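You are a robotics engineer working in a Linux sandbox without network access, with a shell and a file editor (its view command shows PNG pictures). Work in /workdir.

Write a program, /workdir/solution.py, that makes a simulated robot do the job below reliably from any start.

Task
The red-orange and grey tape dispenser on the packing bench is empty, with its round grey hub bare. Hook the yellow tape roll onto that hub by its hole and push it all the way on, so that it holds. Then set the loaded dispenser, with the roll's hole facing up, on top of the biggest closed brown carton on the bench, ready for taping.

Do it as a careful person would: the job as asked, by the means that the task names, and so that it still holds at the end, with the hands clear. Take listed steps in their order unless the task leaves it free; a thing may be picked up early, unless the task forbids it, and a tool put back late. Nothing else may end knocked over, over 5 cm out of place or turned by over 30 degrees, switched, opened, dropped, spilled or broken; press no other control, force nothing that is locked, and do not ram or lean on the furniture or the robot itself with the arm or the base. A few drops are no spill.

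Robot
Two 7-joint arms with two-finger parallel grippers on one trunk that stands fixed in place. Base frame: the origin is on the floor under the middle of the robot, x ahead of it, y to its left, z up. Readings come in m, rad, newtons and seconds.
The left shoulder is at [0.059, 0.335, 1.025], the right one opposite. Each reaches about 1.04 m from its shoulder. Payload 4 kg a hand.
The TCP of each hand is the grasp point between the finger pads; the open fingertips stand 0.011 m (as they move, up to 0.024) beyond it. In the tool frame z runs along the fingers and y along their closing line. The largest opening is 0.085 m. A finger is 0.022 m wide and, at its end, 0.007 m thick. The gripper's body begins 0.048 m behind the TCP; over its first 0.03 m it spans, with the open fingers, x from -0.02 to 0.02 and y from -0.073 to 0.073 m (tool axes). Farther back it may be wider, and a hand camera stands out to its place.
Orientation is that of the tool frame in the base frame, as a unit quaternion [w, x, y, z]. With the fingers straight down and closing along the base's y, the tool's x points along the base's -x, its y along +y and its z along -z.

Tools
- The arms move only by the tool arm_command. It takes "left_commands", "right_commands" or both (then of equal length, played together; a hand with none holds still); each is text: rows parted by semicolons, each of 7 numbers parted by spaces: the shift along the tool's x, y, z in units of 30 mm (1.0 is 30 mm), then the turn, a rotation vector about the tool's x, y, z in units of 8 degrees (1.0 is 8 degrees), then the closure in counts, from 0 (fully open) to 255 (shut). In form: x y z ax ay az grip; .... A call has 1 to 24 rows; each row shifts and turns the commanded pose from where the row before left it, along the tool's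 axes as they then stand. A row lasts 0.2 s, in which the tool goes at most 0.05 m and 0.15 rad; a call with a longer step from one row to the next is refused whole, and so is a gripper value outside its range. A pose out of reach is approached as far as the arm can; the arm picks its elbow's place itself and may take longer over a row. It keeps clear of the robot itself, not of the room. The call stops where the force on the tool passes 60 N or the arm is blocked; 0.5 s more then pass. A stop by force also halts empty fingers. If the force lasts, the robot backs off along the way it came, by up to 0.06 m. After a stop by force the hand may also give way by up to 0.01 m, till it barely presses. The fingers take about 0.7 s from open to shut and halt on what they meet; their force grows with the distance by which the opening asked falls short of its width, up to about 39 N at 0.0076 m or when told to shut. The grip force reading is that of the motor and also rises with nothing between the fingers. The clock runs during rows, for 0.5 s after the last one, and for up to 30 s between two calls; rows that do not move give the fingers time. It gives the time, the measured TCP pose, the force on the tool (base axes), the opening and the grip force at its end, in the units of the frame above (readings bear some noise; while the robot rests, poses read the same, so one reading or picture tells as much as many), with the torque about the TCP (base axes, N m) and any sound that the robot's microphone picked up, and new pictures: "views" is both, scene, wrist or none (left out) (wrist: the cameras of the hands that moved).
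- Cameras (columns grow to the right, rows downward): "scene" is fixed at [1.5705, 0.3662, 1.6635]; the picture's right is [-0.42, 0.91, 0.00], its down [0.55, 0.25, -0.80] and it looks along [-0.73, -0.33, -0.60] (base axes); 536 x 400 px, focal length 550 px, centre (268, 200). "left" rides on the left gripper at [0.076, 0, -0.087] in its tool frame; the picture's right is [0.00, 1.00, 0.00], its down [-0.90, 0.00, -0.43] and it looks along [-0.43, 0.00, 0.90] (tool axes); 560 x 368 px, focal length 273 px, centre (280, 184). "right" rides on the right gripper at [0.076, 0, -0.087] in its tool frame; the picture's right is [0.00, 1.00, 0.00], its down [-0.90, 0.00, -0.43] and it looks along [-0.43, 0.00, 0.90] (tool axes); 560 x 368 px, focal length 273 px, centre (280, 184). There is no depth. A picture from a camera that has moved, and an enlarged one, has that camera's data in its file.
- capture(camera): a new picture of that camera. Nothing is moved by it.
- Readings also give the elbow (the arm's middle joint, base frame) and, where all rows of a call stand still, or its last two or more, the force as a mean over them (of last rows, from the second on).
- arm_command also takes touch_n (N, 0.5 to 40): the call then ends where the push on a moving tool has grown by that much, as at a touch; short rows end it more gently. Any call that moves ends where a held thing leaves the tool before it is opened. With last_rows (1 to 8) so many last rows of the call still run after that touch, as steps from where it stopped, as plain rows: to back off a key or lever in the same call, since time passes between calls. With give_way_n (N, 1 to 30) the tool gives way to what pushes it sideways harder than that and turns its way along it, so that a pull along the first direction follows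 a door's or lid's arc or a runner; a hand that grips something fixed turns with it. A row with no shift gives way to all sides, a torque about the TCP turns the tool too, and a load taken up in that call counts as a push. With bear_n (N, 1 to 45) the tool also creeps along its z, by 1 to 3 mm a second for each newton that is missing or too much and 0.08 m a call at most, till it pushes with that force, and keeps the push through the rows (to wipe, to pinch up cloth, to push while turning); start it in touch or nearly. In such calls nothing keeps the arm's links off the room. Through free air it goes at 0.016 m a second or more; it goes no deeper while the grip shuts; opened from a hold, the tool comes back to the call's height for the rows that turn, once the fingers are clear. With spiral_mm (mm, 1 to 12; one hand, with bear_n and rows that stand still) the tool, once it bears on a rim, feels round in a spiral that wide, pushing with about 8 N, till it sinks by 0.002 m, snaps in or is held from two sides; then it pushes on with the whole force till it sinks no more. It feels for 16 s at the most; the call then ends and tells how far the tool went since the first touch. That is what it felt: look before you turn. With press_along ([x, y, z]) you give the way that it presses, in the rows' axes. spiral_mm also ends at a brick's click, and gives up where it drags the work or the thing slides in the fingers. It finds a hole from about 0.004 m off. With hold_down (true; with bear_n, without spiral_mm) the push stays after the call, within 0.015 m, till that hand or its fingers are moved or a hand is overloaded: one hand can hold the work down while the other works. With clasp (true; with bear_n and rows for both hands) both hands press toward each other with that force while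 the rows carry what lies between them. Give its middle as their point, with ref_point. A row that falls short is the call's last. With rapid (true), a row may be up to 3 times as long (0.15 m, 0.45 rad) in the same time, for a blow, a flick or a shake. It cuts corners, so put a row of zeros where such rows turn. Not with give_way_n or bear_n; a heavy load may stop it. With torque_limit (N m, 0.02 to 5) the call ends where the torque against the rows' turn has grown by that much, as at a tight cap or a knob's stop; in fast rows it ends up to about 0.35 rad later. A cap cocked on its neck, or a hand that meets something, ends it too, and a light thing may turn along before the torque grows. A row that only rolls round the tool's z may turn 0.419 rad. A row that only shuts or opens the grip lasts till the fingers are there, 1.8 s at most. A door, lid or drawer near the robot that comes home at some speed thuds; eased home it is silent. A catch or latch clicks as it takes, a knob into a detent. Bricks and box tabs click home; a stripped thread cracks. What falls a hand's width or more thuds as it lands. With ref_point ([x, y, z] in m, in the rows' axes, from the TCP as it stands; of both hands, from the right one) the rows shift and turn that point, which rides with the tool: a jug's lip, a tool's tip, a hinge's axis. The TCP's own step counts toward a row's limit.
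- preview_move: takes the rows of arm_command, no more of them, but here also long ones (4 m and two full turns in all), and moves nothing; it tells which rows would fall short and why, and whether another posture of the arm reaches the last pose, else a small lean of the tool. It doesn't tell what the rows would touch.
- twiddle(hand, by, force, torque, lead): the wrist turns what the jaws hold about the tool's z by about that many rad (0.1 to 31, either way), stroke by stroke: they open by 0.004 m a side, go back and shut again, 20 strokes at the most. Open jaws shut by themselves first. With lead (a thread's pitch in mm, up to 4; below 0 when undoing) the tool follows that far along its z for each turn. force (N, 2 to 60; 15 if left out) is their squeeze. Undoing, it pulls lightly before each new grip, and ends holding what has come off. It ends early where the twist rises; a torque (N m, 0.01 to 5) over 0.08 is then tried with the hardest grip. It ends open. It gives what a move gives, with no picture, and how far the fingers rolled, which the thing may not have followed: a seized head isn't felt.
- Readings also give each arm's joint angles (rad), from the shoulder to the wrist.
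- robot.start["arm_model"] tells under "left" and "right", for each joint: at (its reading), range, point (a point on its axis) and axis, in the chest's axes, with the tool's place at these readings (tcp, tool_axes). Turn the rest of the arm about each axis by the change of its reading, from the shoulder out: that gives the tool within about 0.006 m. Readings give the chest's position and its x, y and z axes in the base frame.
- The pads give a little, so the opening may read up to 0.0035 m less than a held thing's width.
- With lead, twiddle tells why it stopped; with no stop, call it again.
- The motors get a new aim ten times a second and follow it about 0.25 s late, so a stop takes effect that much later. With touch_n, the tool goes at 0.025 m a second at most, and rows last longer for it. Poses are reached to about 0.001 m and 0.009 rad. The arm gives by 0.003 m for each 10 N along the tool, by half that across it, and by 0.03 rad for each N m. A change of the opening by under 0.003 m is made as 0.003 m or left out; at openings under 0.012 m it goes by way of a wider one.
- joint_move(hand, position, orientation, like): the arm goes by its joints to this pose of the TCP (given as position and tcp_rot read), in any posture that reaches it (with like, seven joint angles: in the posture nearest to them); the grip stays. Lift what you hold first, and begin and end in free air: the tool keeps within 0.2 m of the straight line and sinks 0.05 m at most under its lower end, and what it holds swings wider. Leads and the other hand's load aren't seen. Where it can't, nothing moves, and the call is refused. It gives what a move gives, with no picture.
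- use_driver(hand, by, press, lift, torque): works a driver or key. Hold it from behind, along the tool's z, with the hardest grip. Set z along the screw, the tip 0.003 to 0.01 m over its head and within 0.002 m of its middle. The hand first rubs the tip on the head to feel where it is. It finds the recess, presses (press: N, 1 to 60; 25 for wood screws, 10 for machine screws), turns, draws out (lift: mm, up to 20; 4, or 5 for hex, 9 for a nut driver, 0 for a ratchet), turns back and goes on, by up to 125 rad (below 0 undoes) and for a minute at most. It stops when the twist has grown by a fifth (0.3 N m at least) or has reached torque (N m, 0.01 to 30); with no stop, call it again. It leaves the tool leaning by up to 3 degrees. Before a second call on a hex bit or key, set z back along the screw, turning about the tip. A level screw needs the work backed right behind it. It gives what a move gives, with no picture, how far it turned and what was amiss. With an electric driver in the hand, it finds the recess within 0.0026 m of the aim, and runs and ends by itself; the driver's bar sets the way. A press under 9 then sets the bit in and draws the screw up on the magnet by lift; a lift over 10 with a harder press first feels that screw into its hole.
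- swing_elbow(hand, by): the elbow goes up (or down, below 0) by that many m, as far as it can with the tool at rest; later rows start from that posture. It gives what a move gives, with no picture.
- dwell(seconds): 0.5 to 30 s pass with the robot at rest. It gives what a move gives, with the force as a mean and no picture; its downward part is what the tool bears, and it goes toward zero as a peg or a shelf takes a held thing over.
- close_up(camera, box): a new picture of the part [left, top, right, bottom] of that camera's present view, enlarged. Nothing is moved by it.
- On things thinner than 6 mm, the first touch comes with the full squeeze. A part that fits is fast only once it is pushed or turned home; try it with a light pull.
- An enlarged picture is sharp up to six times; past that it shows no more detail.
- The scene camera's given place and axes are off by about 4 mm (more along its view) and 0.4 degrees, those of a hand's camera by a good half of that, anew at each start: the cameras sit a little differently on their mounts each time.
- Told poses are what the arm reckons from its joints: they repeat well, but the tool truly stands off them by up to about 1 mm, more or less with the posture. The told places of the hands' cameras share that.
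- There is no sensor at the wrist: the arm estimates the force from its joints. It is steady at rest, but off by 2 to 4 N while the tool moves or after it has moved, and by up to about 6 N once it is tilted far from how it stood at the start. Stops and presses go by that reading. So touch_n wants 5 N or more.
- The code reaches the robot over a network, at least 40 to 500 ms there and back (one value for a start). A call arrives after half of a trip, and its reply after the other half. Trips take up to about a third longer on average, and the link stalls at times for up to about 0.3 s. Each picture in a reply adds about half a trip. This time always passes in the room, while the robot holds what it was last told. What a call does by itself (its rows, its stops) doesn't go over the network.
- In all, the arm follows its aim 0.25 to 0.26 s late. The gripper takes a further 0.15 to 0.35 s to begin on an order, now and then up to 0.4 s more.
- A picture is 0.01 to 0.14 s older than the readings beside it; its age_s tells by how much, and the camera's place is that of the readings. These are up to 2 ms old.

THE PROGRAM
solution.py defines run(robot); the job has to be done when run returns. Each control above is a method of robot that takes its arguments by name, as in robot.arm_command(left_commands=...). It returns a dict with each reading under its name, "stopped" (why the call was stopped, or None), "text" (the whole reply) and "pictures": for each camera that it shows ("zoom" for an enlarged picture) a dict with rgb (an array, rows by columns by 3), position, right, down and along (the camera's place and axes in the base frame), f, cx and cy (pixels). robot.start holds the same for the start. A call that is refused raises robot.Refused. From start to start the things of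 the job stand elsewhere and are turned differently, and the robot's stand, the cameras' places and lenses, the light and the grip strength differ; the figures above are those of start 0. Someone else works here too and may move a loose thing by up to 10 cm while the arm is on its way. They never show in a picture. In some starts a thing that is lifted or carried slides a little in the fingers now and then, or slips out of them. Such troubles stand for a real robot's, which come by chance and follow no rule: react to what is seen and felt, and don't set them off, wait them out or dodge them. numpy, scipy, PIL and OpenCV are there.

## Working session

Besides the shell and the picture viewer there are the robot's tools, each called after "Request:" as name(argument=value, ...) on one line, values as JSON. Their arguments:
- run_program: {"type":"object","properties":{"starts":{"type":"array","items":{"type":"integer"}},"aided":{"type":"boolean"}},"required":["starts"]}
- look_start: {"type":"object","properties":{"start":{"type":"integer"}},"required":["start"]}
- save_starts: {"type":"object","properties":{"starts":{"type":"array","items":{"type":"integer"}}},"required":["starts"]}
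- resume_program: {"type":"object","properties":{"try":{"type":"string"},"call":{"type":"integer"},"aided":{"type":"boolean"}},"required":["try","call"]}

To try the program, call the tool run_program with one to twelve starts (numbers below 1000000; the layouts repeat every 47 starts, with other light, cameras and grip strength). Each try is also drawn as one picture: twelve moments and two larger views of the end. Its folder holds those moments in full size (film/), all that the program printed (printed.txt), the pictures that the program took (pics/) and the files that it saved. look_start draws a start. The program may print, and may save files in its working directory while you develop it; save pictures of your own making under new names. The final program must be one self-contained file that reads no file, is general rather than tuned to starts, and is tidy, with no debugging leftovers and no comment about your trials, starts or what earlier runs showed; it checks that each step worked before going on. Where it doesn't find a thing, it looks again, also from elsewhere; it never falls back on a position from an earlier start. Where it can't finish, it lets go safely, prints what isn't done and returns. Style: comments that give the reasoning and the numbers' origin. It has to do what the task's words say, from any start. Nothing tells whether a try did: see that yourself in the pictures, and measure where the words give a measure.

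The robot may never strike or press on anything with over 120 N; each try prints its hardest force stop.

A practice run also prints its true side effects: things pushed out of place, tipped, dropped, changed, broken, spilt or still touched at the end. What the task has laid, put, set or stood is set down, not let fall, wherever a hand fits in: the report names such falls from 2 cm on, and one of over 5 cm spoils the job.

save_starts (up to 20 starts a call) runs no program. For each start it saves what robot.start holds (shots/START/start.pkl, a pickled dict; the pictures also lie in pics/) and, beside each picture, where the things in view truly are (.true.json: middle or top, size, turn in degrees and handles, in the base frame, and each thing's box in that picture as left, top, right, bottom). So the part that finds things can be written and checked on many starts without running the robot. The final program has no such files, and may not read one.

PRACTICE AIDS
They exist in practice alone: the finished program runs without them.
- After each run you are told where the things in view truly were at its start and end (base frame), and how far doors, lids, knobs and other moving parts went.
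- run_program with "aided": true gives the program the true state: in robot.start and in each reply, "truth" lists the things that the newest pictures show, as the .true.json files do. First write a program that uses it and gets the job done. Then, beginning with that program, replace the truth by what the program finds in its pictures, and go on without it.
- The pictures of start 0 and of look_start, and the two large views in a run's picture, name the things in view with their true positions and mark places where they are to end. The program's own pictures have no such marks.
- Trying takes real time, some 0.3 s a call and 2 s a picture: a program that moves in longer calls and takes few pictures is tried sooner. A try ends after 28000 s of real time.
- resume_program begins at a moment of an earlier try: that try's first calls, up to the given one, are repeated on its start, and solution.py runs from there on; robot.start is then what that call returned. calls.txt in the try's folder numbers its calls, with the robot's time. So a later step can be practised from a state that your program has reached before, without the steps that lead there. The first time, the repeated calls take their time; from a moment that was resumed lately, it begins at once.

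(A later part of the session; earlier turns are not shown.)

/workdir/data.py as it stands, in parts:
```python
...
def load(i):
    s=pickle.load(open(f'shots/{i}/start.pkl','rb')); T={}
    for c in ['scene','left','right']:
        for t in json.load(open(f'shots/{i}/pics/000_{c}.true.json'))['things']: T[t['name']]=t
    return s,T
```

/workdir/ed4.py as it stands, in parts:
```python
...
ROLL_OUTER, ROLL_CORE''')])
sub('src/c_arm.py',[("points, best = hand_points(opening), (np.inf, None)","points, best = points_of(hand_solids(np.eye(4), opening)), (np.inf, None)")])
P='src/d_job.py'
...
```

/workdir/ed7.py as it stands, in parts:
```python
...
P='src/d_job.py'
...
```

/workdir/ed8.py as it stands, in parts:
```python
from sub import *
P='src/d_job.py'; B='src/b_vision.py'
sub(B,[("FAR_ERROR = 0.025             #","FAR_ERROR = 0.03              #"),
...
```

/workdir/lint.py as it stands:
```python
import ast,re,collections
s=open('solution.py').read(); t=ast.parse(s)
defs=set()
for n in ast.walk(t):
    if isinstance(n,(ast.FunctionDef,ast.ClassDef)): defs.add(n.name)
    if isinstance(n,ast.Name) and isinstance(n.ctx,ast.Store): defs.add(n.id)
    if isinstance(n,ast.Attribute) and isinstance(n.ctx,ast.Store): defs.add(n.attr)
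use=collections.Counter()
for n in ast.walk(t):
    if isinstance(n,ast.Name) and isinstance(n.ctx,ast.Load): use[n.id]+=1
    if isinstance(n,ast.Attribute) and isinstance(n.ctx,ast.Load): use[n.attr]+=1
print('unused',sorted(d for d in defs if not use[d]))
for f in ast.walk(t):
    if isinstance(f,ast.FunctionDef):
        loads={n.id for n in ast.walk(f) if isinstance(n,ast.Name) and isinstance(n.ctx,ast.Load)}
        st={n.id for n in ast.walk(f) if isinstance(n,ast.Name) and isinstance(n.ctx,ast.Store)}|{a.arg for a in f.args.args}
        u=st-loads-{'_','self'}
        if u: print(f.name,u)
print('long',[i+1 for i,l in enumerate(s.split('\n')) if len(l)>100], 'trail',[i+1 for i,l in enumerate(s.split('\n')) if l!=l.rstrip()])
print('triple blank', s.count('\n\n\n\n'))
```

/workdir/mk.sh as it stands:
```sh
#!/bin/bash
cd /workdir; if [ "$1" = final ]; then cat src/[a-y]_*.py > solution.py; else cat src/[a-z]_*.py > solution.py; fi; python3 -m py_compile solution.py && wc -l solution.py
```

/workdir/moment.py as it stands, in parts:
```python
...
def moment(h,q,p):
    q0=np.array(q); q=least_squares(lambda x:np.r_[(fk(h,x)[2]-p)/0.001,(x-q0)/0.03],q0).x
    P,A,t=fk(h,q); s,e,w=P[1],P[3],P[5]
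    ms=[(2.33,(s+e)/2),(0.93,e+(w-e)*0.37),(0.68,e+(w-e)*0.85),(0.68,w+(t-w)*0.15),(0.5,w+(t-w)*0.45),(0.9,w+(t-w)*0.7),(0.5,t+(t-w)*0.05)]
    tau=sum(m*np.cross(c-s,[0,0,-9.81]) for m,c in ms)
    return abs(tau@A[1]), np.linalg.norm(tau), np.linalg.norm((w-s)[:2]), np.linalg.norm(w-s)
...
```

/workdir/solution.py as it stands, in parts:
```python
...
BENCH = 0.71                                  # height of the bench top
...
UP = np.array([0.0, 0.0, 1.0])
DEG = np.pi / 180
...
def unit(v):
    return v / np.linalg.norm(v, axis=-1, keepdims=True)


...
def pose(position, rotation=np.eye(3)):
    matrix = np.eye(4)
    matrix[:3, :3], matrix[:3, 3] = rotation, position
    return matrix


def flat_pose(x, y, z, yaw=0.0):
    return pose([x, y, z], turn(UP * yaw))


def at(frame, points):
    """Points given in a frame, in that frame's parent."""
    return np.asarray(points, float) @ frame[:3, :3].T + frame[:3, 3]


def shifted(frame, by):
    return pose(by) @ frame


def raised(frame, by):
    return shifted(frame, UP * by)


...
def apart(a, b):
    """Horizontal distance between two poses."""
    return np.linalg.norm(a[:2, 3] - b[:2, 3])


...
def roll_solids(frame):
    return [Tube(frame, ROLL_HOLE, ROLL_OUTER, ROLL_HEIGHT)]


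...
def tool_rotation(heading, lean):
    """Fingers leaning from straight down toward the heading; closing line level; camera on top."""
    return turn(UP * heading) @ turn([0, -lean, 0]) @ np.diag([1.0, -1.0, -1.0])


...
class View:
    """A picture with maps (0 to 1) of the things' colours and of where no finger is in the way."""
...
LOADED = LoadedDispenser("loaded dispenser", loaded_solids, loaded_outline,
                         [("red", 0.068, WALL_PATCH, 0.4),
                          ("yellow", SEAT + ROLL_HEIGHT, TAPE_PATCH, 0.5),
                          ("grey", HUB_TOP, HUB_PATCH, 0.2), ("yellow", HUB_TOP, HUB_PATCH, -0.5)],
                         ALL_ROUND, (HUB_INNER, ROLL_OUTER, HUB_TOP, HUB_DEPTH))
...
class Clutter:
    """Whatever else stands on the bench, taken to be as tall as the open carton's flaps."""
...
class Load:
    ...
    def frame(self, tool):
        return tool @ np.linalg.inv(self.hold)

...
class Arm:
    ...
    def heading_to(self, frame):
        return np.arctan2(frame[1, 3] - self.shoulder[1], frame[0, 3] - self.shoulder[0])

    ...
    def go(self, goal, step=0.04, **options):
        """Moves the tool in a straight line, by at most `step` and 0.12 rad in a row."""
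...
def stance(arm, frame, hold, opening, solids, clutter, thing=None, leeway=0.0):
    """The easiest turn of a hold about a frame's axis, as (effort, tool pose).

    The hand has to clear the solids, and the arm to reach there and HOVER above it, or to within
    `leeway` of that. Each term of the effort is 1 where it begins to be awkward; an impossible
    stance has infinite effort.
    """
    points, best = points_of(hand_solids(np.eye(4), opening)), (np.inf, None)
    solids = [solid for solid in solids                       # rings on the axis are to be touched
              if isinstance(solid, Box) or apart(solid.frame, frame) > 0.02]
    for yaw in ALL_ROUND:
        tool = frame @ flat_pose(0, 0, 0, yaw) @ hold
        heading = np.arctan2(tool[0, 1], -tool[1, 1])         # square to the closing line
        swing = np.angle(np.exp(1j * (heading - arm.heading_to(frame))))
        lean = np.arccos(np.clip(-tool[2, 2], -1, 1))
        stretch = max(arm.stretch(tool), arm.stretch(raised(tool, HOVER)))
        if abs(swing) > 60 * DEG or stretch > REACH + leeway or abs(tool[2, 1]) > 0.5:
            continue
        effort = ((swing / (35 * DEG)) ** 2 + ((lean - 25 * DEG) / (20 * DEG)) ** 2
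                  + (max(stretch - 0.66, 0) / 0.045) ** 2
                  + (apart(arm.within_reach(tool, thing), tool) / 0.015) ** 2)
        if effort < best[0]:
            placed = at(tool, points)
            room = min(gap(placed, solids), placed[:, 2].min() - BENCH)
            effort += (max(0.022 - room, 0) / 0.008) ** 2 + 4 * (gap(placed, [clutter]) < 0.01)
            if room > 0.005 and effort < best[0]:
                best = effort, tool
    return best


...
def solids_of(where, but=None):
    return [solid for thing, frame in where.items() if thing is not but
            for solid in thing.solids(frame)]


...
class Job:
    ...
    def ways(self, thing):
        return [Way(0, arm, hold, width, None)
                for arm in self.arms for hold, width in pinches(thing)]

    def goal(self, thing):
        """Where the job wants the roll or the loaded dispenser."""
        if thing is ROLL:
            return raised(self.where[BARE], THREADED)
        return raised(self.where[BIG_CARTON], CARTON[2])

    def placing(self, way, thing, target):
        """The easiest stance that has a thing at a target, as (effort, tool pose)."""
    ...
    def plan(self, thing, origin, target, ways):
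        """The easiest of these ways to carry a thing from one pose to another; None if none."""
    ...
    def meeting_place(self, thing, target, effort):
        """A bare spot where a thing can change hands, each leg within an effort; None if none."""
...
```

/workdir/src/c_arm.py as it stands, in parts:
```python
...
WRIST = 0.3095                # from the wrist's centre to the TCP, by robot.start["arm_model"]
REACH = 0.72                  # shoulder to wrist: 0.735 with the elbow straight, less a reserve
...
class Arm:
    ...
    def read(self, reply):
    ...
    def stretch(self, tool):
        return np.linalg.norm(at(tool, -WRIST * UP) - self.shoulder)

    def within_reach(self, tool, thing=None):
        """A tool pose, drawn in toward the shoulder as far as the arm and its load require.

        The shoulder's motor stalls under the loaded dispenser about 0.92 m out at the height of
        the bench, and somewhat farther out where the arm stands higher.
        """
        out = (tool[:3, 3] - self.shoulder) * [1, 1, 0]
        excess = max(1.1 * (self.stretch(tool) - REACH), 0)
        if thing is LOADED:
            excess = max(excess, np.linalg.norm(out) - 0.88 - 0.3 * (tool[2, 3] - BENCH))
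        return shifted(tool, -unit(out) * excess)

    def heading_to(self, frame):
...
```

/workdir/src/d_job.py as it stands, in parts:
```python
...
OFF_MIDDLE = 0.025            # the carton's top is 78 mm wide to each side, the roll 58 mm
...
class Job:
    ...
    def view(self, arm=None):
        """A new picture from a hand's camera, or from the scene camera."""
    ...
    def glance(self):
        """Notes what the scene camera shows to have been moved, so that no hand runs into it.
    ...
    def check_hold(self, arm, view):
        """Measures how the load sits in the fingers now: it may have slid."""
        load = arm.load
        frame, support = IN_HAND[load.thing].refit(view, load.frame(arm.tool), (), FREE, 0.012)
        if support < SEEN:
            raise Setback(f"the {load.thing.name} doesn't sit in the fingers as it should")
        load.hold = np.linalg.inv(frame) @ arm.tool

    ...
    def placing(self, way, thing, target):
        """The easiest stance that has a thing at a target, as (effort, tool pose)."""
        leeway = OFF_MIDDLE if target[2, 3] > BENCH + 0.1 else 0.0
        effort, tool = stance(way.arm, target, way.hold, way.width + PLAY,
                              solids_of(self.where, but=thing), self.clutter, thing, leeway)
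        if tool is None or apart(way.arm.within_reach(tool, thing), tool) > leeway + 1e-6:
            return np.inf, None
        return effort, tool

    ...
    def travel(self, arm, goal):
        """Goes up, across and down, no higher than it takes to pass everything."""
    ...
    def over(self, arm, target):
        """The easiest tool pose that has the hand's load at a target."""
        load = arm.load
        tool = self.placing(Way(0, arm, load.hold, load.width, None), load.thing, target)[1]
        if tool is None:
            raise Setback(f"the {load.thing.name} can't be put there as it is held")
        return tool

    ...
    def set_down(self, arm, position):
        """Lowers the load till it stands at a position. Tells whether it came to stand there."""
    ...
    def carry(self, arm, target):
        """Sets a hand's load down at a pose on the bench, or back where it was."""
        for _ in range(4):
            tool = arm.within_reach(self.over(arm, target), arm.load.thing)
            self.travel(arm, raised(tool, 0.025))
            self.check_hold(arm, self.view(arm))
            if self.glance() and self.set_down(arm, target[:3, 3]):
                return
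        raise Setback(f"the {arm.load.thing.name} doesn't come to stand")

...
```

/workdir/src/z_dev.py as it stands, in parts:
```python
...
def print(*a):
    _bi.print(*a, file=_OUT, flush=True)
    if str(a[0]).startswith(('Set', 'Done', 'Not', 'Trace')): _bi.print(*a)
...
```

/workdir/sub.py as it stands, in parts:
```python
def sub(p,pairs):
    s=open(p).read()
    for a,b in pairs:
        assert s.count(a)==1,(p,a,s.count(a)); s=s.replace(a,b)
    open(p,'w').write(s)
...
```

```bash
cd /workdir && cat sub.py | head -30 && ls shots | wc -l && python3 - <<'EOF'
import sys
sys.path.insert(0,'/workdir')
def rep(path, old, new):
    s=open(path).read(); assert s.count(old)==1, (path, s.count(old)); open(path,'w').write(s.replace(old,new))
rep('src/c_arm.py', '''        The shoulder's motor stalls under the loaded dispenser about 0.92 m out at the height of
        the bench, and somewhat farther out where the arm stands higher.
        """
        out = (tool[:3, 3] - self.shoulder) * [1, 1, 0]
        excess = max(1.1 * (self.stretch(tool) - REACH), 0)
        if thing is LOADED:
            excess = max(excess, np.linalg.norm(out) - 0.88 - 0.3 * (tool[2, 3] - BENCH))
        return shifted(tool, -unit(out) * excess)
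''', '''        The weight of forearm, hand and loaded dispenser acts about 0.6 of the way from the TCP to
        the wrist. With that point 0.785 m out, the shoulder's motor can still hold and lower it,
        as it must over the carton, but stalls in lifting it. So the bench gets 15 mm of reserve.
        """
        out = (at(tool, -0.6 * WRIST * UP) - self.shoulder) * [1, 1, 0]
        excess = max(1.1 * (self.stretch(tool) - REACH), 0)
        if thing is LOADED:
            excess = max(excess, np.linalg.norm(out) - 0.754 - 0.2 * (tool[2, 3] - BENCH))
        return shifted(tool, -unit(out) * excess)
''')
EOF
./mk.sh final && cp solution.py cand.py && cp final_v2.py solution.py
cat > cmpplan.py <<'EOF'
import sys, glob, pickle, json, importlib, numpy as np
from multiprocessing import Pool
class Rb:
    class Refused(Exception): pass
def one(a):
    name,n=a; S=importlib.import_module(name)
    r=Rb(); r.start=pickle.load(open(f'shots/{n}/start.pkl','rb')); job=S.Job(r)
    T={}
    for f in glob.glob(f'shots/{n}/**/*.true.json',recursive=True):
        d=json.load(open(f)); d=d if isinstance(d,list) else d.get('things',d.get('truth'))
        for t in d: T[t['name']]=t
    if not all(k in T for k in ('dispenser hub','tape dispenser','big carton')): return None
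    h,dd,c=T['dispenser hub'],T['tape dispenser'],T['big carton']
    job.where={S.LOADED:S.flat_pose(*h['centre'][:2],S.BENCH,np.radians(dd['yaw'])),S.BIG_CARTON:S.flat_pose(*c['centre'][:2],S.BENCH,np.radians(c['yaw']))}
    p=r.start['pictures']['scene']; job.clutter=S.Clutter([S.View(p,job.wood['scene'])],S.solids_of(job.where)+S.roll_solids(S.flat_pose(0.72,0.28,S.BENCH)))
    L=S.LOADED; t=job.goal(L); way=job.plan(L,job.where[L],t,job.ways(L))
    if way is None: return 'none'
    ho=None
    if way.effort>8: ho=job.meeting_place(L,t,way.effort-3)
    tool=job.placing(way,L,t)[1]; arm=way.arm
    up=arm.within_reach(S.raised(way.tool,0.02),L); dn=arm.within_reach(tool,L)
    cm=lambda T:np.linalg.norm((S.at(T,-0.6*S.WRIST*S.UP)-arm.shoulder)[:2])
    return way.effort, arm.hand, S.apart(up,way.tool)*1e3, cm(up), S.apart(dn,tool)*1e3, cm(dn), ho is not None
if __name__=='__main__':
    ns=sorted({int(p.split('/')[1])%47:int(p.split('/')[1]) for p in glob.glob('shots/*/start.pkl')}.values(),key=lambda n:n%47)
    with Pool(4) as P: A=P.map(one,[('final_v2',n) for n in ns]); B=P.map(one,[('cand',n) for n in ns])
    f=lambda r: str(r) if not isinstance(r,tuple) else "e%.1f %5s draw %2.0f cm %.3f | short %2.0f cm %.3f %s"%(r[:6]+('HANDOVER' if r[6] else '',))
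    print(len(ns))
    for n,a,b in zip(ns,A,B):
        if not isinstance(a,tuple) or not isinstance(b,tuple) or abs(a[0]-b[0])>0.02 or max(a[3],a[5])>0.775: print(n%47, f(a),' => ',f(b))
EOF
timeout 550 python3 cmpplan.py
```

```text
def sub(p,pairs):
    s=open(p).read()
    for a,b in pairs:
        assert s.count(a)==1,(p,a,s.count(a)); s=s.replace(a,b)
    open(p,'w').write(s)
def span(p,a,b):
    s=open(p).read(); i=s.index(a); return s[i:s.index(b,i)]
90
1304 solution.py
47
1 e3.1 right draw  0 cm 0.780 | short  0 cm 0.505   =>  e3.6 right draw  8 cm 0.773 | short  0 cm 0.505 
15 e3.8 right draw  0 cm 0.617 | short  0 cm 0.786   =>  e3.8 right draw  0 cm 0.617 | short  0 cm 0.786 
19 e2.1  left draw  0 cm 0.778 | short  0 cm 0.534   =>  e2.3  left draw  0 cm 0.770 | short  0 cm 0.522 
26 e5.7 right draw  0 cm 0.678 | short  6 cm 0.800   =>  e5.7 right draw  0 cm 0.668 | short  1 cm 0.794 
28 e19.9 right draw 49 cm 0.763 | short  0 cm 0.742 HANDOVER  =>  e14.4 right draw 39 cm 0.773 | short  0 cm 0.742 HANDOVER
29 e2.3 right draw  0 cm 0.782 | short  0 cm 0.658   =>  e2.5 right draw  0 cm 0.770 | short  0 cm 0.646 
32 e2.9 right draw  0 cm 0.779 | short  0 cm 0.630   =>  e3.2 right draw  6 cm 0.773 | short  0 cm 0.630 
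34 e4.8 right draw  1 cm 0.775 | short  0 cm 0.772   =>  e4.3 right draw  3 cm 0.773 | short  0 cm 0.772 
37 e4.4 right draw  0 cm 0.626 | short  0 cm 0.793   =>  e4.4 right draw  0 cm 0.626 | short  0 cm 0.793 
38 e4.8 right draw  0 cm 0.616 | short  0 cm 0.796   =>  e4.9 right draw  0 cm 0.616 | short  2 cm 0.794 
42 e6.5  left draw  0 cm 0.666 | short 10 cm 0.802   =>  e6.4 right draw 13 cm 0.773 | short  0 cm 0.681 
44 e11.7  left draw  0 cm 0.764 | short 24 cm 0.799 HANDOVER  =>  none
```

```bash
cd /workdir && python3 - <<'EOF'
from sub import sub
sub('src/d_job.py', [
('''        """The easiest stance that has a thing at a target, as (effort, tool pose)."""
        leeway = OFF_MIDDLE if target[2, 3] > BENCH + 0.1 else 0.0
''','''        """The easiest stance that has a thing at a target, as (effort, tool pose).

        The roll has to meet the hub; the loaded dispenser may stop a little short of its target.
        """
        leeway = OFF_MIDDLE if thing is LOADED else 0.0
'''),
('''            tool = arm.within_reach(self.over(arm, target), arm.load.thing)
            self.travel(arm, raised(tool, 0.025))
            self.check_hold(arm, self.view(arm))
            if self.glance() and self.set_down(arm, target[:3, 3]):
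''','''            tool = arm.within_reach(self.over(arm, target), arm.load.thing)
            position = arm.load.frame(tool)[:3, 3]
            self.travel(arm, raised(tool, 0.025))
            self.check_hold(arm, self.view(arm))
            if self.glance() and self.set_down(arm, position):
''')])
EOF
./mk.sh && sed -i 's/np.linalg.norm(out) - 0.754 - 0.2/np.linalg.norm(out) - 0.768 - 0.2/; s/lean - 25 \* DEG) \/ (20 \* DEG)/lean - 25 * DEG) \/ (17 * DEG)/' solution.py && grep -n "0.768\|(17 \* DEG)" solution.py
```

```text
1405 solution.py
662:            excess = max(excess, np.linalg.norm(out) - 0.768 - 0.2 * (tool[2, 3] - BENCH))
787:        effort = ((swing / (35 * DEG)) ** 2 + ((lean - 25 * DEG) / (17 * DEG)) ** 2
```

Request:
run_program(starts=[1066], aided=true)

```text
start 1066: the program ran to its end; ended at 181 s after 88 calls; force stops 0; side effects: none; picture: runs/045_start1066/film.png
truly, at the start (base frame, m): dispenser hub middle [0.897, 0.052, 0.743], turned to -0.0 degrees (shut 0.0, open 360.0); tape dispenser middle [0.901, 0.031, 0.749], turned -137.0 degrees; big carton middle [0.818, -0.226, 0.775], turned -168.0 degrees
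truly, at the end (base frame, m): dispenser hub middle [0.813, -0.216, 0.873], turned to -74.9 degrees (shut 0.0, open 360.0); tape dispenser middle [0.832, -0.227, 0.879], turned -89.0 degrees; big carton middle [0.818, -0.226, 0.775], turned -168.0 degrees; wide tape roll middle [0.813, -0.216, 0.873], turned -122.0 degrees; packing carton front flap middle [0.92, 0.515, 0.87], turned to 6.0 degrees (shut -90.0, open 60.0)
truly, parts that move: dispenser hub turns from 0 (shut) to 360 (open) degrees: -0 at the start, -74.9 to 0.3 on the way, -74.9 at the end; packing carton front flap turns from -90 (shut) to 60 (open) degrees: 6 at the start, 6 to 6 on the way, 6 at the end; packing carton right flap turns from -90 (shut) to 60 (open) degrees: 5 at the start, 5 to 5 on the way, 5 at the end; packing carton left flap turns from -90 (shut) to 60 (open) degrees: 7 at the start, 7 to 7 on the way, 7 at the end; packing carton back flap turns from -90 (shut) to 60 (open) degrees: 4 at the start, 4 to 4 on the way, 4 at the end; sheet end turns from -120 (shut) to 120 (open) degrees: 0 at the start, 0 to 0 on the way, 0 at the end; sheet end turns from -120 (shut) to 120 (open) degrees: 0 at the start, 0 to 0 on the way, 0 at the end; sheet end turns from -120 (shut) to 120 (open) degrees: -0 at the start, -0 to -0 on the way, -0 at the end
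Setback: the right arm stopped in row 6 (right hand): the arm was blocked (hand on something outside); the commanded pose is now the measured one
Done: the loaded dispenser stands on the big carton.
```

```bash
cd /workdir && awk '/== deliver/{f=1} f' runs/045_start1066/log.txt | cut -c1-190 | sed -e 's/ arm_c / /' -e 's/  */ /g' -e 's/carton=.*//' | sed -n 12,34p; ./mk.sh && grep -n "0.754" solution.py
```

```text
[46] t96.0 right r11 {'touch_n': 7.0} p[0.8635, 0.0821, 0.7837] F[-0.9, -1.3, -0.6] w0.0538 q[0.4, 1.3, -0.0, 0.5, -0.3, 0.6, 0.5]
[47] t101.6 right r1 p[0.8634, 0.0823, 0.7844] F[0.2, -0.7, -0.4] w0.0316 q[0.4, 1.3, -0.0, 0.5, -0.3, 0.6, 0.5]
[48] t102.9 right r3 p[0.859, 0.0802, 0.7921] F[0.0, -2.8, -6.0] w0.0316 q[0.4, 1.3, -0.0, 0.6, -0.3, 0.6, 0.5]
[49] t105.3 right r6 p[0.8445, 0.0745, 0.8666] F[-1.0, -0.2, -6.3] w0.0316 q[0.4, 1.2, 0.1, 0.5, -0.3, 0.9, 0.4]
 ! stopped in row 6 (right hand): the arm was blocked (hand on something outside); the commanded pose is now the measured one
Setback: the right arm stopped in row 6 (right hand): the arm was blocked (hand on something outside); the commanded pose is now the measured one
== stand_back
== stand_back
== unload
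[50] t106.2 right r1 p[0.8301, 0.068, 0.7967] F[0.3, -1.9, -2.2] w0.0312 q[0.4, 1.3, 0.1, 0.5, -0.3, 0.9, 0.4]
 ! stopped in row 1 (right hand): the arm was blocked (hand on something outside); the commanded pose is now the measured one
[51] t108.1 right r7 {'touch_n': 7.0} p[0.8301, 0.0687, 0.7849] F[-0.9, -0.6, 0.0] w0.0308 q[0.4, 1.3, 0.1, 0.5, -0.3, 0.8, 0.4]
 ! stopped in row 6 (right hand): the force on the tool changed by as much as was asked; the commanded pose now lies on the row's line, as far along as the tool got
== let_go
[52] t109.6 right r1 p[0.83, 0.0673, 0.785] F[-1.7, -0.8, -1.8] w0.0538 q[0.4, 1.3, 0.1, 0.5, -0.3, 0.8, 0.4]
[53] t111.1 right r4 p[0.829, 0.068, 0.844] F[-0.8, -0.6, -3.1] w0.0538 q[0.4, 1.3, 0.1, 0.4, -0.3, 0.9, 0.4]
[54] t112.8 right r5 p[0.811, 0.0605, 0.9304] F[-1.6, -0.6, -1.5] w0.0538 q[0.4, 1.1, 0.1, 0.5, -0.3, 1.0, 0.3]
[55] t116.4 right r13 p[0.5672, -0.3587, 1.082] F[1.5, -3.8, -2.2] w0.0538 q[-0.7, 0.1, -0.4, 2.0, -1.0, 0.5, 1.4]
[56] t117.9 right r1 p[0.5677, -0.3585, 1.0819] F[-0.5, -2.4, -1.8] w0.0846 q[-0.7, 0.1, -0.4, 2.0, -1.0, 0.5, 1.4]
== survey
[57] capture scene dispenser=[0.881, 0.034, 0.749]/-71.0/0 
[59] capture left dispenser=[0.881, 0.034, 0.749]/-71.0/0 
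[61] capture right dispenser=[0.881, 0.034, 0.749]/-71.0/0 
1405 solution.py
662:            excess = max(excess, np.linalg.norm(out) - 0.754 - 0.2 * (tool[2, 3] - BENCH))
```

Request:
run_program(starts=[1066,1035,1031,1025,1029,1062], aided=true)

```text
start 1066: the program ran to its end; ended at 143 s after 64 calls; force stops 0; side effects: none; picture: runs/046_start1066/film.png
truly, at the start (base frame, m): dispenser hub middle [0.897, 0.052, 0.743], turned to -0.0 degrees (shut 0.0, open 360.0); tape dispenser middle [0.901, 0.031, 0.749], turned -137.0 degrees; big carton middle [0.818, -0.226, 0.775], turned -168.0 degrees
truly, at the end (base frame, m): dispenser hub middle [0.832, -0.217, 0.873], turned to -7.1 degrees (shut 0.0, open 360.0); tape dispenser middle [0.83, -0.238, 0.879], turned -154.0 degrees; big carton middle [0.818, -0.226, 0.775], turned -168.0 degrees; wide tape roll middle [0.832, -0.217, 0.873], turned -119.0 degrees; packing carton front flap middle [0.92, 0.515, 0.87], turned to 6.0 degrees (shut -90.0, open 60.0)
truly, parts that move: dispenser hub turns from 0 (shut) to 360 (open) degrees: -0 at the start, -7.1 to 0.6 on the way, -7.1 at the end; packing carton front flap turns from -90 (shut) to 60 (open) degrees: 6 at the start, 6 to 6 on the way, 6 at the end; packing carton right flap turns from -90 (shut) to 60 (open) degrees: 5 at the start, 5 to 5 on the way, 5 at the end; packing carton left flap turns from -90 (shut) to 60 (open) degrees: 7 at the start, 7 to 7 on the way, 7 at the end; packing carton back flap turns from -90 (shut) to 60 (open) degrees: 4 at the start, 4 to 4 on the way, 4 at the end; sheet end turns from -120 (shut) to 120 (open) degrees: 0 at the start, 0 to 0 on the way, 0 at the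 end; sheet end turns from -120 (shut) to 120 (open) degrees: 0 at the start, 0 to 0 on the way, 0 at the end; sheet end turns from -120 (shut) to 120 (open) degrees: -0 at the start, -0 to -0 on the way, -0 at the end
Done: the loaded dispenser stands on the big carton.

start 1035: the program ran to its end; ended at 152 s after 64 calls; force stops 0; side effects: none; picture: runs/046_start1035/film.png
truly, at the start (base frame, m): dispenser hub middle [0.922, -0.001, 0.743], turned to -0.0 degrees (shut 0.0, open 360.0); tape dispenser middle [0.929, 0.019, 0.749], turned 14.0 degrees; big carton middle [0.68, -0.18, 0.775], turned 8.0 degrees; wide tape roll middle [0.72, 0.28, 0.74], turned -90.0 degrees
truly, at the end (base frame, m): dispenser hub middle [0.672, -0.191, 0.873], turned to 2.5 degrees (shut 0.0, open 360.0); tape dispenser middle [0.675, -0.169, 0.879], turned 23.0 degrees; big carton middle [0.68, -0.18, 0.775], turned 8.0 degrees; wide tape roll middle [0.672, -0.191, 0.873], turned -104.0 degrees; packing carton front flap middle [0.92, 0.465, 0.87], turned to 6.0 degrees (shut -90.0, open 60.0)
truly, parts that move: dispenser hub turns from 0 (shut) to 360 (open) degrees: -0 at the start, -1.5 to 8.2 on the way, 2.5 at the end; packing carton front flap turns from -90 (shut) to 60 (open) degrees: 6 at the start, 6 to 6 on the way, 6 at the end; packing carton right flap turns from -90 (shut) to 60 (open) degrees: 5 at the start, 5 to 5 on the way, 5 at the end; packing carton back flap turns from -90 (shut) to 60 (open) degrees: 4 at the start, 4 to 4 on the way, 4 at the end; packing carton left flap turns from -90 (shut) to 60 (open) degrees: 7 at the start, 7 to 7 on the way, 7 at the end; sheet end turns from -120 (shut)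 to 120 (open) degrees: 0 at the start, 0 to 0 on the way, 0 at the end; sheet end turns from -120 (shut) to 120 (open) degrees: 0 at the start, 0 to 0 on the way, 0 at the end; sheet end turns from -120 (shut) to 120 (open) degrees: 0 at the start, 0 to 0 on the way, 0 at the end
Done: the loaded dispenser stands on the big carton.

start 1031: the program ran to its end; ended at 182 s after 84 calls; force stops 0; side effects: none; picture: runs/046_start1031/film.png
truly, at the start (base frame, m): dispenser hub middle [0.933, 0.125, 0.743], turned to -0.0 degrees (shut 0.0, open 360.0); tape dispenser middle [0.914, 0.134, 0.749], turned 97.0 degrees; big carton middle [0.806, -0.309, 0.775], turned -3.0 degrees
truly, at the end (base frame, m): dispenser hub middle [0.807, -0.327, 0.873], turned to 7.8 degrees (shut 0.0, open 360.0); tape dispenser middle [0.802, -0.306, 0.879], turned 46.0 degrees; big carton middle [0.806, -0.309, 0.775], turned -3.0 degrees; wide tape roll middle [0.807, -0.327, 0.873], turned -136.0 degrees; packing carton front flap middle [0.92, 0.465, 0.87], turned to 6.0 degrees (shut -90.0, open 60.0)
truly, parts that move: dispenser hub turns from 0 (shut) to 360 (open) degrees: -0 at the start, -1 to 7.8 on the way, 7.8 at the end; packing carton front flap turns from -90 (shut) to 60 (open) degrees: 6 at the start, 6 to 6 on the way, 6 at the end; packing carton right flap turns from -90 (shut) to 60 (open) degrees: 5 at the start, 5 to 5 on the way, 5 at the end; packing carton left flap turns from -90 (shut) to 60 (open) degrees: 7 at the start, 7 to 7 on the way, 7 at the end; packing carton back flap turns from -90 (shut) to 60 (open) degrees: 4 at the start, 4 to 4 on the way, 4 at the end; parcel scale tare button slides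 from 0 (shut) to 2 (open) mm: -0 at the start, -0 to -0 on the way, -0 at the end; sheet end turns from -120 (shut) to 120 (open) degrees: 0 at the start, 0 to 0 on the way, 0 at the end; sheet end turns from -120 (shut) to 120 (open) degrees: 0 at the start, 0 to 0 on the way, 0 at the end
Done: the loaded dispenser stands on the big carton.

start 1025: the program ran to its end; ended at 155 s after 71 calls; force stops 0; side effects: none; picture: runs/046_start1025/film.png
truly, at the start (base frame, m): dispenser hub middle [0.722, 0.041, 0.743], turned to -0.0 degrees (shut 0.0, open 360.0); tape dispenser middle [0.725, 0.02, 0.749], turned -140.0 degrees; big carton middle [0.999, -0.196, 0.775], turned -54.0 degrees; wide tape roll middle [0.77, 0.28, 0.74], turned -90.0 degrees
truly, at the end (base frame, m): dispenser hub middle [0.994, -0.188, 0.873], turned to -5.2 degrees (shut 0.0, open 360.0); tape dispenser middle [0.994, -0.209, 0.879], turned -146.0 degrees; big carton middle [0.999, -0.196, 0.775], turned -54.0 degrees
truly, parts that move: dispenser hub turns from 0 (shut) to 360 (open) degrees: -0 at the start, -5.5 to -0 on the way, -5.2 at the end; packing carton front flap turns from -90 (shut) to 60 (open) degrees: 6 at the start, 6 to 6 on the way, 6 at the end; packing carton right flap turns from -90 (shut) to 60 (open) degrees: 5 at the start, 5 to 5 on the way, 5 at the end; packing carton left flap turns from -90 (shut) to 60 (open) degrees: 7 at the start, 7 to 7 on the way, 7 at the end; packing carton back flap turns from -90 (shut) to 60 (open) degrees: 4 at the start, 4 to 4 on the way, 4 at the end; parcel scale tare button slides from 0 (shut) to 2 (open) mm: -0 at the start, -0 to -0 on the way, -0 at the end; sheet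 end turns from -120 (shut) to 120 (open) degrees: 0 at the start, 0 to 0 on the way, 0 at the end; sheet end turns from -120 (shut) to 120 (open) degrees: 0 at the start, 0 to 0 on the way, 0 at the end
Done: the loaded dispenser stands on the big carton.

start 1029: the program ran to its end; ended at 133 s after 63 calls; force stops 0; side effects: none; picture: runs/046_start1029/film.png
truly, at the start (base frame, m): dispenser hub middle [0.859, 0.179, 0.743], turned to -0.0 degrees (shut 0.0, open 360.0); tape dispenser middle [0.872, 0.196, 0.749], turned -4.0 degrees; big carton middle [0.883, -0.171, 0.775], turned 50.0 degrees; wide tape roll middle [0.72, 0.33, 0.74], turned -90.0 degrees
truly, at the end (base frame, m): dispenser hub middle [0.87, -0.173, 0.873], turned to 0.0 degrees (shut 0.0, open 360.0); tape dispenser middle [0.885, -0.158, 0.879], turned -13.0 degrees; big carton middle [0.883, -0.171, 0.775], turned 50.0 degrees; wide tape roll middle [0.87, -0.173, 0.873], turned -109.0 degrees; packing carton front flap middle [0.92, 0.515, 0.87], turned to 6.0 degrees (shut -90.0, open 60.0)
truly, parts that move: dispenser hub turns from 0 (shut) to 360 (open) degrees: -0 at the start, -1 to 1.4 on the way, 0 at the end; packing carton front flap turns from -90 (shut) to 60 (open) degrees: 6 at the start, 6 to 6 on the way, 6 at the end; packing carton right flap turns from -90 (shut) to 60 (open) degrees: 5 at the start, 5 to 5 on the way, 5 at the end; packing carton back flap turns from -90 (shut) to 60 (open) degrees: 4 at the start, 4 to 4 on the way, 4 at the end; packing carton left flap turns from -90 (shut) to 60 (open) degrees: 7 at the start, 7 to 7 on the way, 7 at the end; sheet end turns from -120 (shut) to 120 (open) degrees: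 0 at the start, 0 to 0 on the way, 0 at the end; sheet end turns from -120 (shut) to 120 (open) degrees: 0 at the start, 0 to 0 on the way, 0 at the end; sheet end turns from -120 (shut) to 120 (open) degrees: 0 at the start, 0 to 0 on the way, 0 at the end
Done: the loaded dispenser stands on the big carton.

start 1062: the program ran to its end; ended at 202 s after 87 calls; force stops 0; side effects: none; picture: runs/046_start1062/film.png
truly, at the start (base frame, m): dispenser hub middle [0.889, 0.18, 0.743], turned to -0.0 degrees (shut 0.0, open 360.0); tape dispenser middle [0.909, 0.172, 0.749], turned -78.0 degrees; big carton middle [0.943, -0.153, 0.775], turned -10.0 degrees; wide tape roll middle [0.72, 0.28, 0.74], turned -90.0 degrees; packing carton front flap middle [0.92, 0.465, 0.87], turned to 6.0 degrees (shut -90.0, open 60.0)
truly, at the end (base frame, m): dispenser hub middle [0.938, -0.139, 0.873], turned to -10.3 degrees (shut 0.0, open 360.0); tape dispenser middle [0.956, -0.15, 0.879], turned -88.0 degrees; big carton middle [0.943, -0.153, 0.775], turned -10.0 degrees; packing carton front flap middle [0.92, 0.465, 0.87], turned to 6.0 degrees (shut -90.0, open 60.0)
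truly, parts that move: dispenser hub turns from 0 (shut) to 360 (open) degrees: -0 at the start, -10.3 to 0.3 on the way, -10.3 at the end; packing carton front flap turns from -90 (shut) to 60 (open) degrees: 6 at the start, 6 to 6 on the way, 6 at the end; packing carton right flap turns from -90 (shut) to 60 (open) degrees: 5 at the start, 5 to 5 on the way, 5 at the end; packing carton back flap turns from -90 (shut) to 60 (open) degrees: 4 at the start, 4 to 4 on the way, 4 at the end; packing carton left flap turns from -90 (shut) to 60 (open) degrees: 7 at the start, 7 to 7 on the way, 7 at the end; sheet end turns from -120 (shut) to 120 (open) degrees: 0 at the start, 0 to 0 on the way, 0 at the end; sheet end turns from -120 (shut) to 120 (open) degrees: 0 at the start, 0 to 0 on the way, 0 at the end; sheet end turns from -120 (shut) to 120 (open) degrees: 0 at the start, 0 to 0 on the way, 0 at the end
Done: the loaded dispenser stands on the big carton.
```

```bash
cd /workdir && cat > sag.py <<'EOF'
import re, glob, sys, numpy as np
from moment import moment
rows=[]
for f in sorted(glob.glob('runs/0[2-9]*_start*/log.txt')):
    L=open(f).read().split('== deliver')
    if len(L)<2: continue
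    P=[]
    for l in L[-1].split('\n'):
        m=re.match(r'\[(\d+)\] t(\S+) (\w+) arm_c r(\d+) (\{.*\})? ?p\[(.*?)\] F\[(.*?)\] w(\S+) q\[(.*?)\]', l)
        if m: P.append((m[3],float(m[2]),int(m[4]),bool(m[5]),np.array(eval(m[6])),eval(m[7]),float(m[8]),eval(m[9])))
    for i in range(2,len(P)):
        if P[i][3] and 0.02<P[i][6]<0.036 and P[i][4][2]>0.89 and not P[i-1][3]:
            a,b,c=P[i-2:i+1]; mo=moment(b[0],b[7],b[4])
            cm=0.6*mo[2]+0.4*np.linalg.norm(b[4][:2]-[0.059,0.335 if b[0]=='left' else -0.335])
            rows.append((mo[0],cm,a[4][2],b[4][2],c[4][2],(b[4][2]-c[4][2])*1e3,b[1]-a[1],b[5][2],f.split('/')[1]))
rows.sort(reverse=True)
for r in rows[:14]: print("M %.2f cm %.3f arrive z %.4f then %.4f touch %.4f (%.1f mm) wait %.1f s Fz %.1f %s"%r)
print('typical descent', np.percentile([r[5] for r in rows[20:]],[10,50,90]), 'Fz', np.percentile([r[7] for r in rows],[10,50,90]))
EOF
python3 sag.py; python3 lifts.py | grep 046_
```

```text
M 34.65 cm 0.796 arrive z 0.9331 then 0.9365 touch 0.9146 (21.9 mm) wait 1.4 s Fz -3.5 023_start62
M 34.37 cm 0.791 arrive z 0.9336 then 0.9308 touch 0.9151 (15.7 mm) wait 5.4 s Fz -5.0 039_start102
M 34.36 cm 0.793 arrive z 0.9342 then 0.9340 touch 0.9154 (18.6 mm) wait 3.2 s Fz -5.1 034_start89
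M 34.12 cm 0.788 arrive z 0.9329 then 0.9306 touch 0.9126 (18.0 mm) wait 4.0 s Fz -1.0 033_start149
M 34.10 cm 0.794 arrive z 0.9365 then 0.9313 touch 0.9142 (17.1 mm) wait 3.1 s Fz -1.1 032_start85
M 34.07 cm 0.787 arrive z 0.9347 then 0.9355 touch 0.9149 (20.6 mm) wait 2.1 s Fz -0.5 023_start55
M 34.06 cm 0.793 arrive z 0.9361 then 0.9304 touch 0.9145 (15.9 mm) wait 3.0 s Fz -4.8 025_start73
M 33.97 cm 0.785 arrive z 0.9344 then 0.9308 touch 0.9134 (17.4 mm) wait 7.3 s Fz -2.9 039_start8
M 33.81 cm 0.790 arrive z 0.9331 then 0.9305 touch 0.9139 (16.6 mm) wait 6.3 s Fz -4.7 046_start1025
M 33.33 cm 0.769 arrive z 0.9356 then 0.9318 touch 0.9152 (16.6 mm) wait 3.5 s Fz -4.6 034_start152
M 33.25 cm 0.769 arrive z 0.9352 then 0.9319 touch 0.9134 (18.5 mm) wait 5.9 s Fz -1.8 046_start1062
M 33.17 cm 0.766 arrive z 0.9350 then 0.9311 touch 0.9142 (16.9 mm) wait 1.5 s Fz -1.1 023_start58
M 33.09 cm 0.768 arrive z 0.9349 then 0.9310 touch 0.9148 (16.2 mm) wait 4.2 s Fz -3.8 025_start74
M 32.91 cm 0.768 arrive z 0.9351 then 0.9311 touch 0.9140 (17.1 mm) wait 5.1 s Fz -4.7 033_start150
typical descent [16.71 17.9  20.05] Fz [-5.13 -3.4  -1.4 ]
0.933->0.923 lift 22.9 q2 1.3 q3 -0.3 q4 0.8 q6 -0.3  046_start1029 right (0.922, np.float64(0.9341))
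0.901->0.902 lift 18.2 q2 1.3 q3 0.8 q4 0.8 q6 0.5  046_start1031 left (0.902, np.float64(0.8075))
0.905->0.901 lift 18.5 q2 1.3 q3 -0.0 q4 0.7 q6 0.4  046_start1066 right (0.901, np.float64(0.9357))
0.906->0.900 lift 17.1 q2 1.3 q3 0.8 q4 0.8 q6 0.5  046_start1035 right (0.9, np.float64(0.934))
0.831->0.831 lift 17.0 q2 1.2 q3 0.4 q4 0.8 q6 0.7  046_start1062 left (0.831, np.float64(0.8098))
```

```bash
cd /workdir && awk '/== deliver/{f=1} f' runs/046_start1066/log.txt | grep -E '^\[[0-9]+\] t' | cut -c1-130 | sed -n 6,10p; ./mk.sh final && cp solution.py cand.py && cat >> solution.py <<'EOF'


def run(robot):
    arm = Arm(robot, "right"); arm.opening = 0
    heading = np.arctan2(-0.12 + 0.335, 0.9)
    d = np.array([np.cos(heading), np.sin(heading), 0])
    lean = np.arccos(-arm.tool[2, 2]); print('lean', lean / DEG)
    def spot(cm, z, h):
        d = np.array([np.cos(h), np.sin(h), 0])
        p = arm.shoulder + d * (cm + 0.6 * WRIST * np.sin(lean)); p[2] = z
        return pose(p, tool_rotation(h, lean))
    h = arm.heading_to(arm.tool)
    try:
        for z, cms in ((0.935, (0.78, 0.79, 0.795, 0.80, 0.805)), (0.81, (0.765, 0.773, 0.78, 0.785, 0.79, 0.795))):
            arm.go(spot(0.76, arm.aim[2, 3], h), 0.02); arm.go(spot(0.76, z, h), 0.02)
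            for cm in cms:
                if arm.stretch(spot(cm, z, h)) > 0.728: break
                arm.go(spot(cm, z, h), 0.02); a = arm.tool[2, 3]
                arm.read(robot.dwell(seconds=5)); b = arm.tool[2, 3]
                arm.go(spot(cm, z - 0.015, h), 0.01); c = arm.tool[2, 3]
                arm.go(spot(cm, z, h), 0.01); e = arm.tool[2, 3]
                r = robot.dwell(seconds=0.5)
                print(f"z {z} cm {cm} stretch {arm.stretch(arm.tool):.3f}: arrive {a:.4f} hold {b:.4f} lower {c:.4f} lift {e:.4f} q", np.round(r['right_joint angles'][1:4], 2))
    except Setback as e:
        print(e, arm.tool[:3, 3])
EOF
```

```text
[47] t117.3 right arm_c r1  p[0.8637, 0.0799, 0.783] F[-1.0, -0.2, 1.2] w0.032 q[0.4, 1.3, -0.0, 0.7, -0.5, 0.4, 0.6]
[48] t118.6 right arm_c r3  p[0.8592, 0.0783, 0.8015] F[-1.2, -1.2, -5.1] w0.032 q[0.4, 1.3, -0.0, 0.7, -0.5, 0.4, 0.6]
[49] t120.5 right arm_c r6  p[0.8593, 0.0784, 0.9357] F[-1.0, -1.0, -5.1] w0.032 q[0.4, 1.1, 0.1, 0.7, -0.4, 0.7, 0.5]
[50] t123.4 right arm_c r11  p[0.8103, -0.1748, 0.9346] F[-1.5, -0.7, -4.3] w0.032 q[0.3, 0.8, 0.1, 1.4, -0.5, 0.2, 0.5]
[54] t129.4 right arm_c r1  p[0.8158, -0.1758, 0.9308] F[-0.2, -2.8, -4.8] w0.032 q[0.3, 0.8, 0.2, 1.4, -0.5, 0.3, 0.4]
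1308 solution.py
```

Request:
resume_program(try="046_start1066", call=49, aided=true)

```text
start 1066: the program ran to its end; ended at 226 s after 54 calls; force stops 0; side effects: dispenser hub is still touched; dispenser roll is still touched; picture: runs/047_start1066/film.png
truly, at the start (base frame, m): dispenser hub middle [0.897, 0.052, 0.743], turned to -0.0 degrees (shut 0.0, open 360.0); tape dispenser middle [0.901, 0.031, 0.749], turned -137.0 degrees; big carton middle [0.818, -0.226, 0.775], turned -168.0 degrees
truly, at the end (base frame, m): dispenser hub middle [0.905, 0.053, 0.753], turned to 6.8 degrees (shut 0.0, open 360.0); tape dispenser middle [0.902, 0.032, 0.76], turned -157.0 degrees; big carton middle [0.818, -0.226, 0.775], turned -168.0 degrees; wide tape roll middle [0.905, 0.053, 0.754], turned -108.0 degrees; paper strip middle [1.115, -0.067, 0.711], its own corners [[1.095, -0.063, 0.71], [1.132, -0.077, 0.71], [1.135, -0.072, 0.71], [1.098, -0.057, 0.71]], 100% lying open; small carton middle [1.22, 0.072, 0.755], turned -91.0 degrees; small carton middle [1.221, 0.184, 0.755], turned -91.0 degrees; packing carton right flap middle [0.98, 0.43, 0.866], turned to 5.0 degrees (shut -90.0, open 60.0); small carton middle [1.224, -0.047, 0.755], turned -90.0 degrees; sheet end middle [1.222, -0.141, 0.712], turned to 0.0 degrees (shut -120.0, open 120.0); fragile label middle [1.201, -0.186, 0.713], turned -79.0 degrees; packing carton front flap middle [0.92, 0.515, 0.87], turned to 6.0 degrees (shut -90.0, open 60.0); packing carton middle [0.98, 0.515, 0.773], turned -90.0 degrees
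truly, parts that move: dispenser hub turns from 0 (shut) to 360 (open) degrees: -0 at the start, -2.6 to 6.8 on the way, 6.8 at the end; packing carton front flap turns from -90 (shut) to 60 (open) degrees: 6 at the start, 6 to 6 on the way, 6 at the end; packing carton right flap turns from -90 (shut) to 60 (open) degrees: 5 at the start, 5 to 5 on the way, 5 at the end; packing carton left flap turns from -90 (shut) to 60 (open) degrees: 7 at the start, 7 to 7 on the way, 7 at the end; packing carton back flap turns from -90 (shut) to 60 (open) degrees: 4 at the start, 4 to 4 on the way, 4 at the end; sheet end turns from -120 (shut) to 120 (open) degrees: 0 at the start, 0 to 0 on the way, 0 at the end; sheet end turns from -120 (shut) to 120 (open) degrees: 0 at the start, 0 to 0 on the way, 0 at the end; sheet end turns from -120 (shut) to 120 (open) degrees: -0 at the start, -0 to -0 on the way, -0 at the end
lean 44.91245570454612
z 0.935 cm 0.78 stretch 0.705: arrive 0.9319 hold 0.9337 lower 0.9184 lift 0.9341 q [1.13 0.28 0.62]
z 0.935 cm 0.79 stretch 0.716: arrive 0.9322 hold 0.9340 lower 0.9187 lift 0.9355 q [1.17 0.29 0.52]
z 0.935 cm 0.795 stretch 0.720: arrive 0.9312 hold 0.9337 lower 0.9185 lift 0.9362 q [1.2  0.3  0.46]
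z 0.935 cm 0.8 stretch 0.724: arrive 0.9323 hold 0.9330 lower 0.9137 lift 0.9327 q [1.22 0.3  0.41]
z 0.81 cm 0.765 stretch 0.678: arrive 0.8087 hold 0.8095 lower 0.7951 lift 0.8099 q [1.22 0.19 0.84]
z 0.81 cm 0.773 stretch 0.686: arrive 0.8093 hold 0.8092 lower 0.7945 lift 0.8094 q [1.24 0.21 0.78]
z 0.81 cm 0.78 stretch 0.693: arrive 0.8091 hold 0.8095 lower 0.7943 lift 0.8134 q [1.26 0.22 0.73]
z 0.81 cm 0.785 stretch 0.698: arrive 0.8050 hold 0.8065 lower 0.7957 lift 0.8093 q [1.28 0.23 0.68]
z 0.81 cm 0.79 stretch 0.703: arrive 0.8111 hold 0.8110 lower 0.7954 lift 0.7973 q [1.29 0.24 0.64]
z 0.81 cm 0.795 stretch 0.709: arrive 0.8226 hold 0.8237 lower 0.7906 lift 0.7925 q [1.34 0.25 0.58]
```

```bash
cd /workdir && python3 - <<'EOF'
from sub import sub
sub('src/c_arm.py', [('''        the wrist. With that point 0.785 m out, the shoulder's motor can still hold and lower it,
        as it must over the carton, but stalls in lifting it. So the bench gets 15 mm of reserve.
''','''        the wrist. The shoulder's motor lifts it up to 0.785 m out at the bench, and 0.80 m out over
        the carton, where the arm stands higher. The limit keeps 5 to 15 mm inside that.
''')])
EOF
./mk.sh final && python3 lint.py && cp solution.py final_v3.py && diff final_v2.py solution.py
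```

```text
1308 solution.py
unused ['_', '__init__', 'run', 'score']
search {'score'}
long [] trail []
triple blank 0
655,656c655,657
<         The shoulder's motor stalls under the loaded dispenser about 0.92 m out at the height of
<         the bench, and somewhat farther out where the arm stands higher.
---
>         The weight of forearm, hand and loaded dispenser acts about 0.6 of the way from the TCP to
>         the wrist. The shoulder's motor lifts it up to 0.785 m out at the bench, and 0.80 m out over
>         the carton, where the arm stands higher. The limit keeps 5 to 15 mm inside that.
658c659
<         out = (tool[:3, 3] - self.shoulder) * [1, 1, 0]
---
>         out = (at(tool, -0.6 * WRIST * UP) - self.shoulder) * [1, 1, 0]
661c662
<             excess = max(excess, np.linalg.norm(out) - 0.88 - 0.3 * (tool[2, 3] - BENCH))
---
>             excess = max(excess, np.linalg.norm(out) - 0.754 - 0.2 * (tool[2, 3] - BENCH))
972,973c973,977
<         """The easiest stance that has a thing at a target, as (effort, tool pose)."""
<         leeway = OFF_MIDDLE if target[2, 3] > BENCH + 0.1 else 0.0
---
>         """The easiest stance that has a thing at a target, as (effort, tool pose).
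> 
>         The roll has to meet the hub; the loaded dispenser may stop a little short of its target.
>         """
>         leeway = OFF_MIDDLE if thing is LOADED else 0.0
1106a1111
>             position = arm.load.frame(tool)[:3, 3]
1109c1114
<             if self.glance() and self.set_down(arm, target[:3, 3]):
---
>             if self.glance() and self.set_down(arm, position):
```

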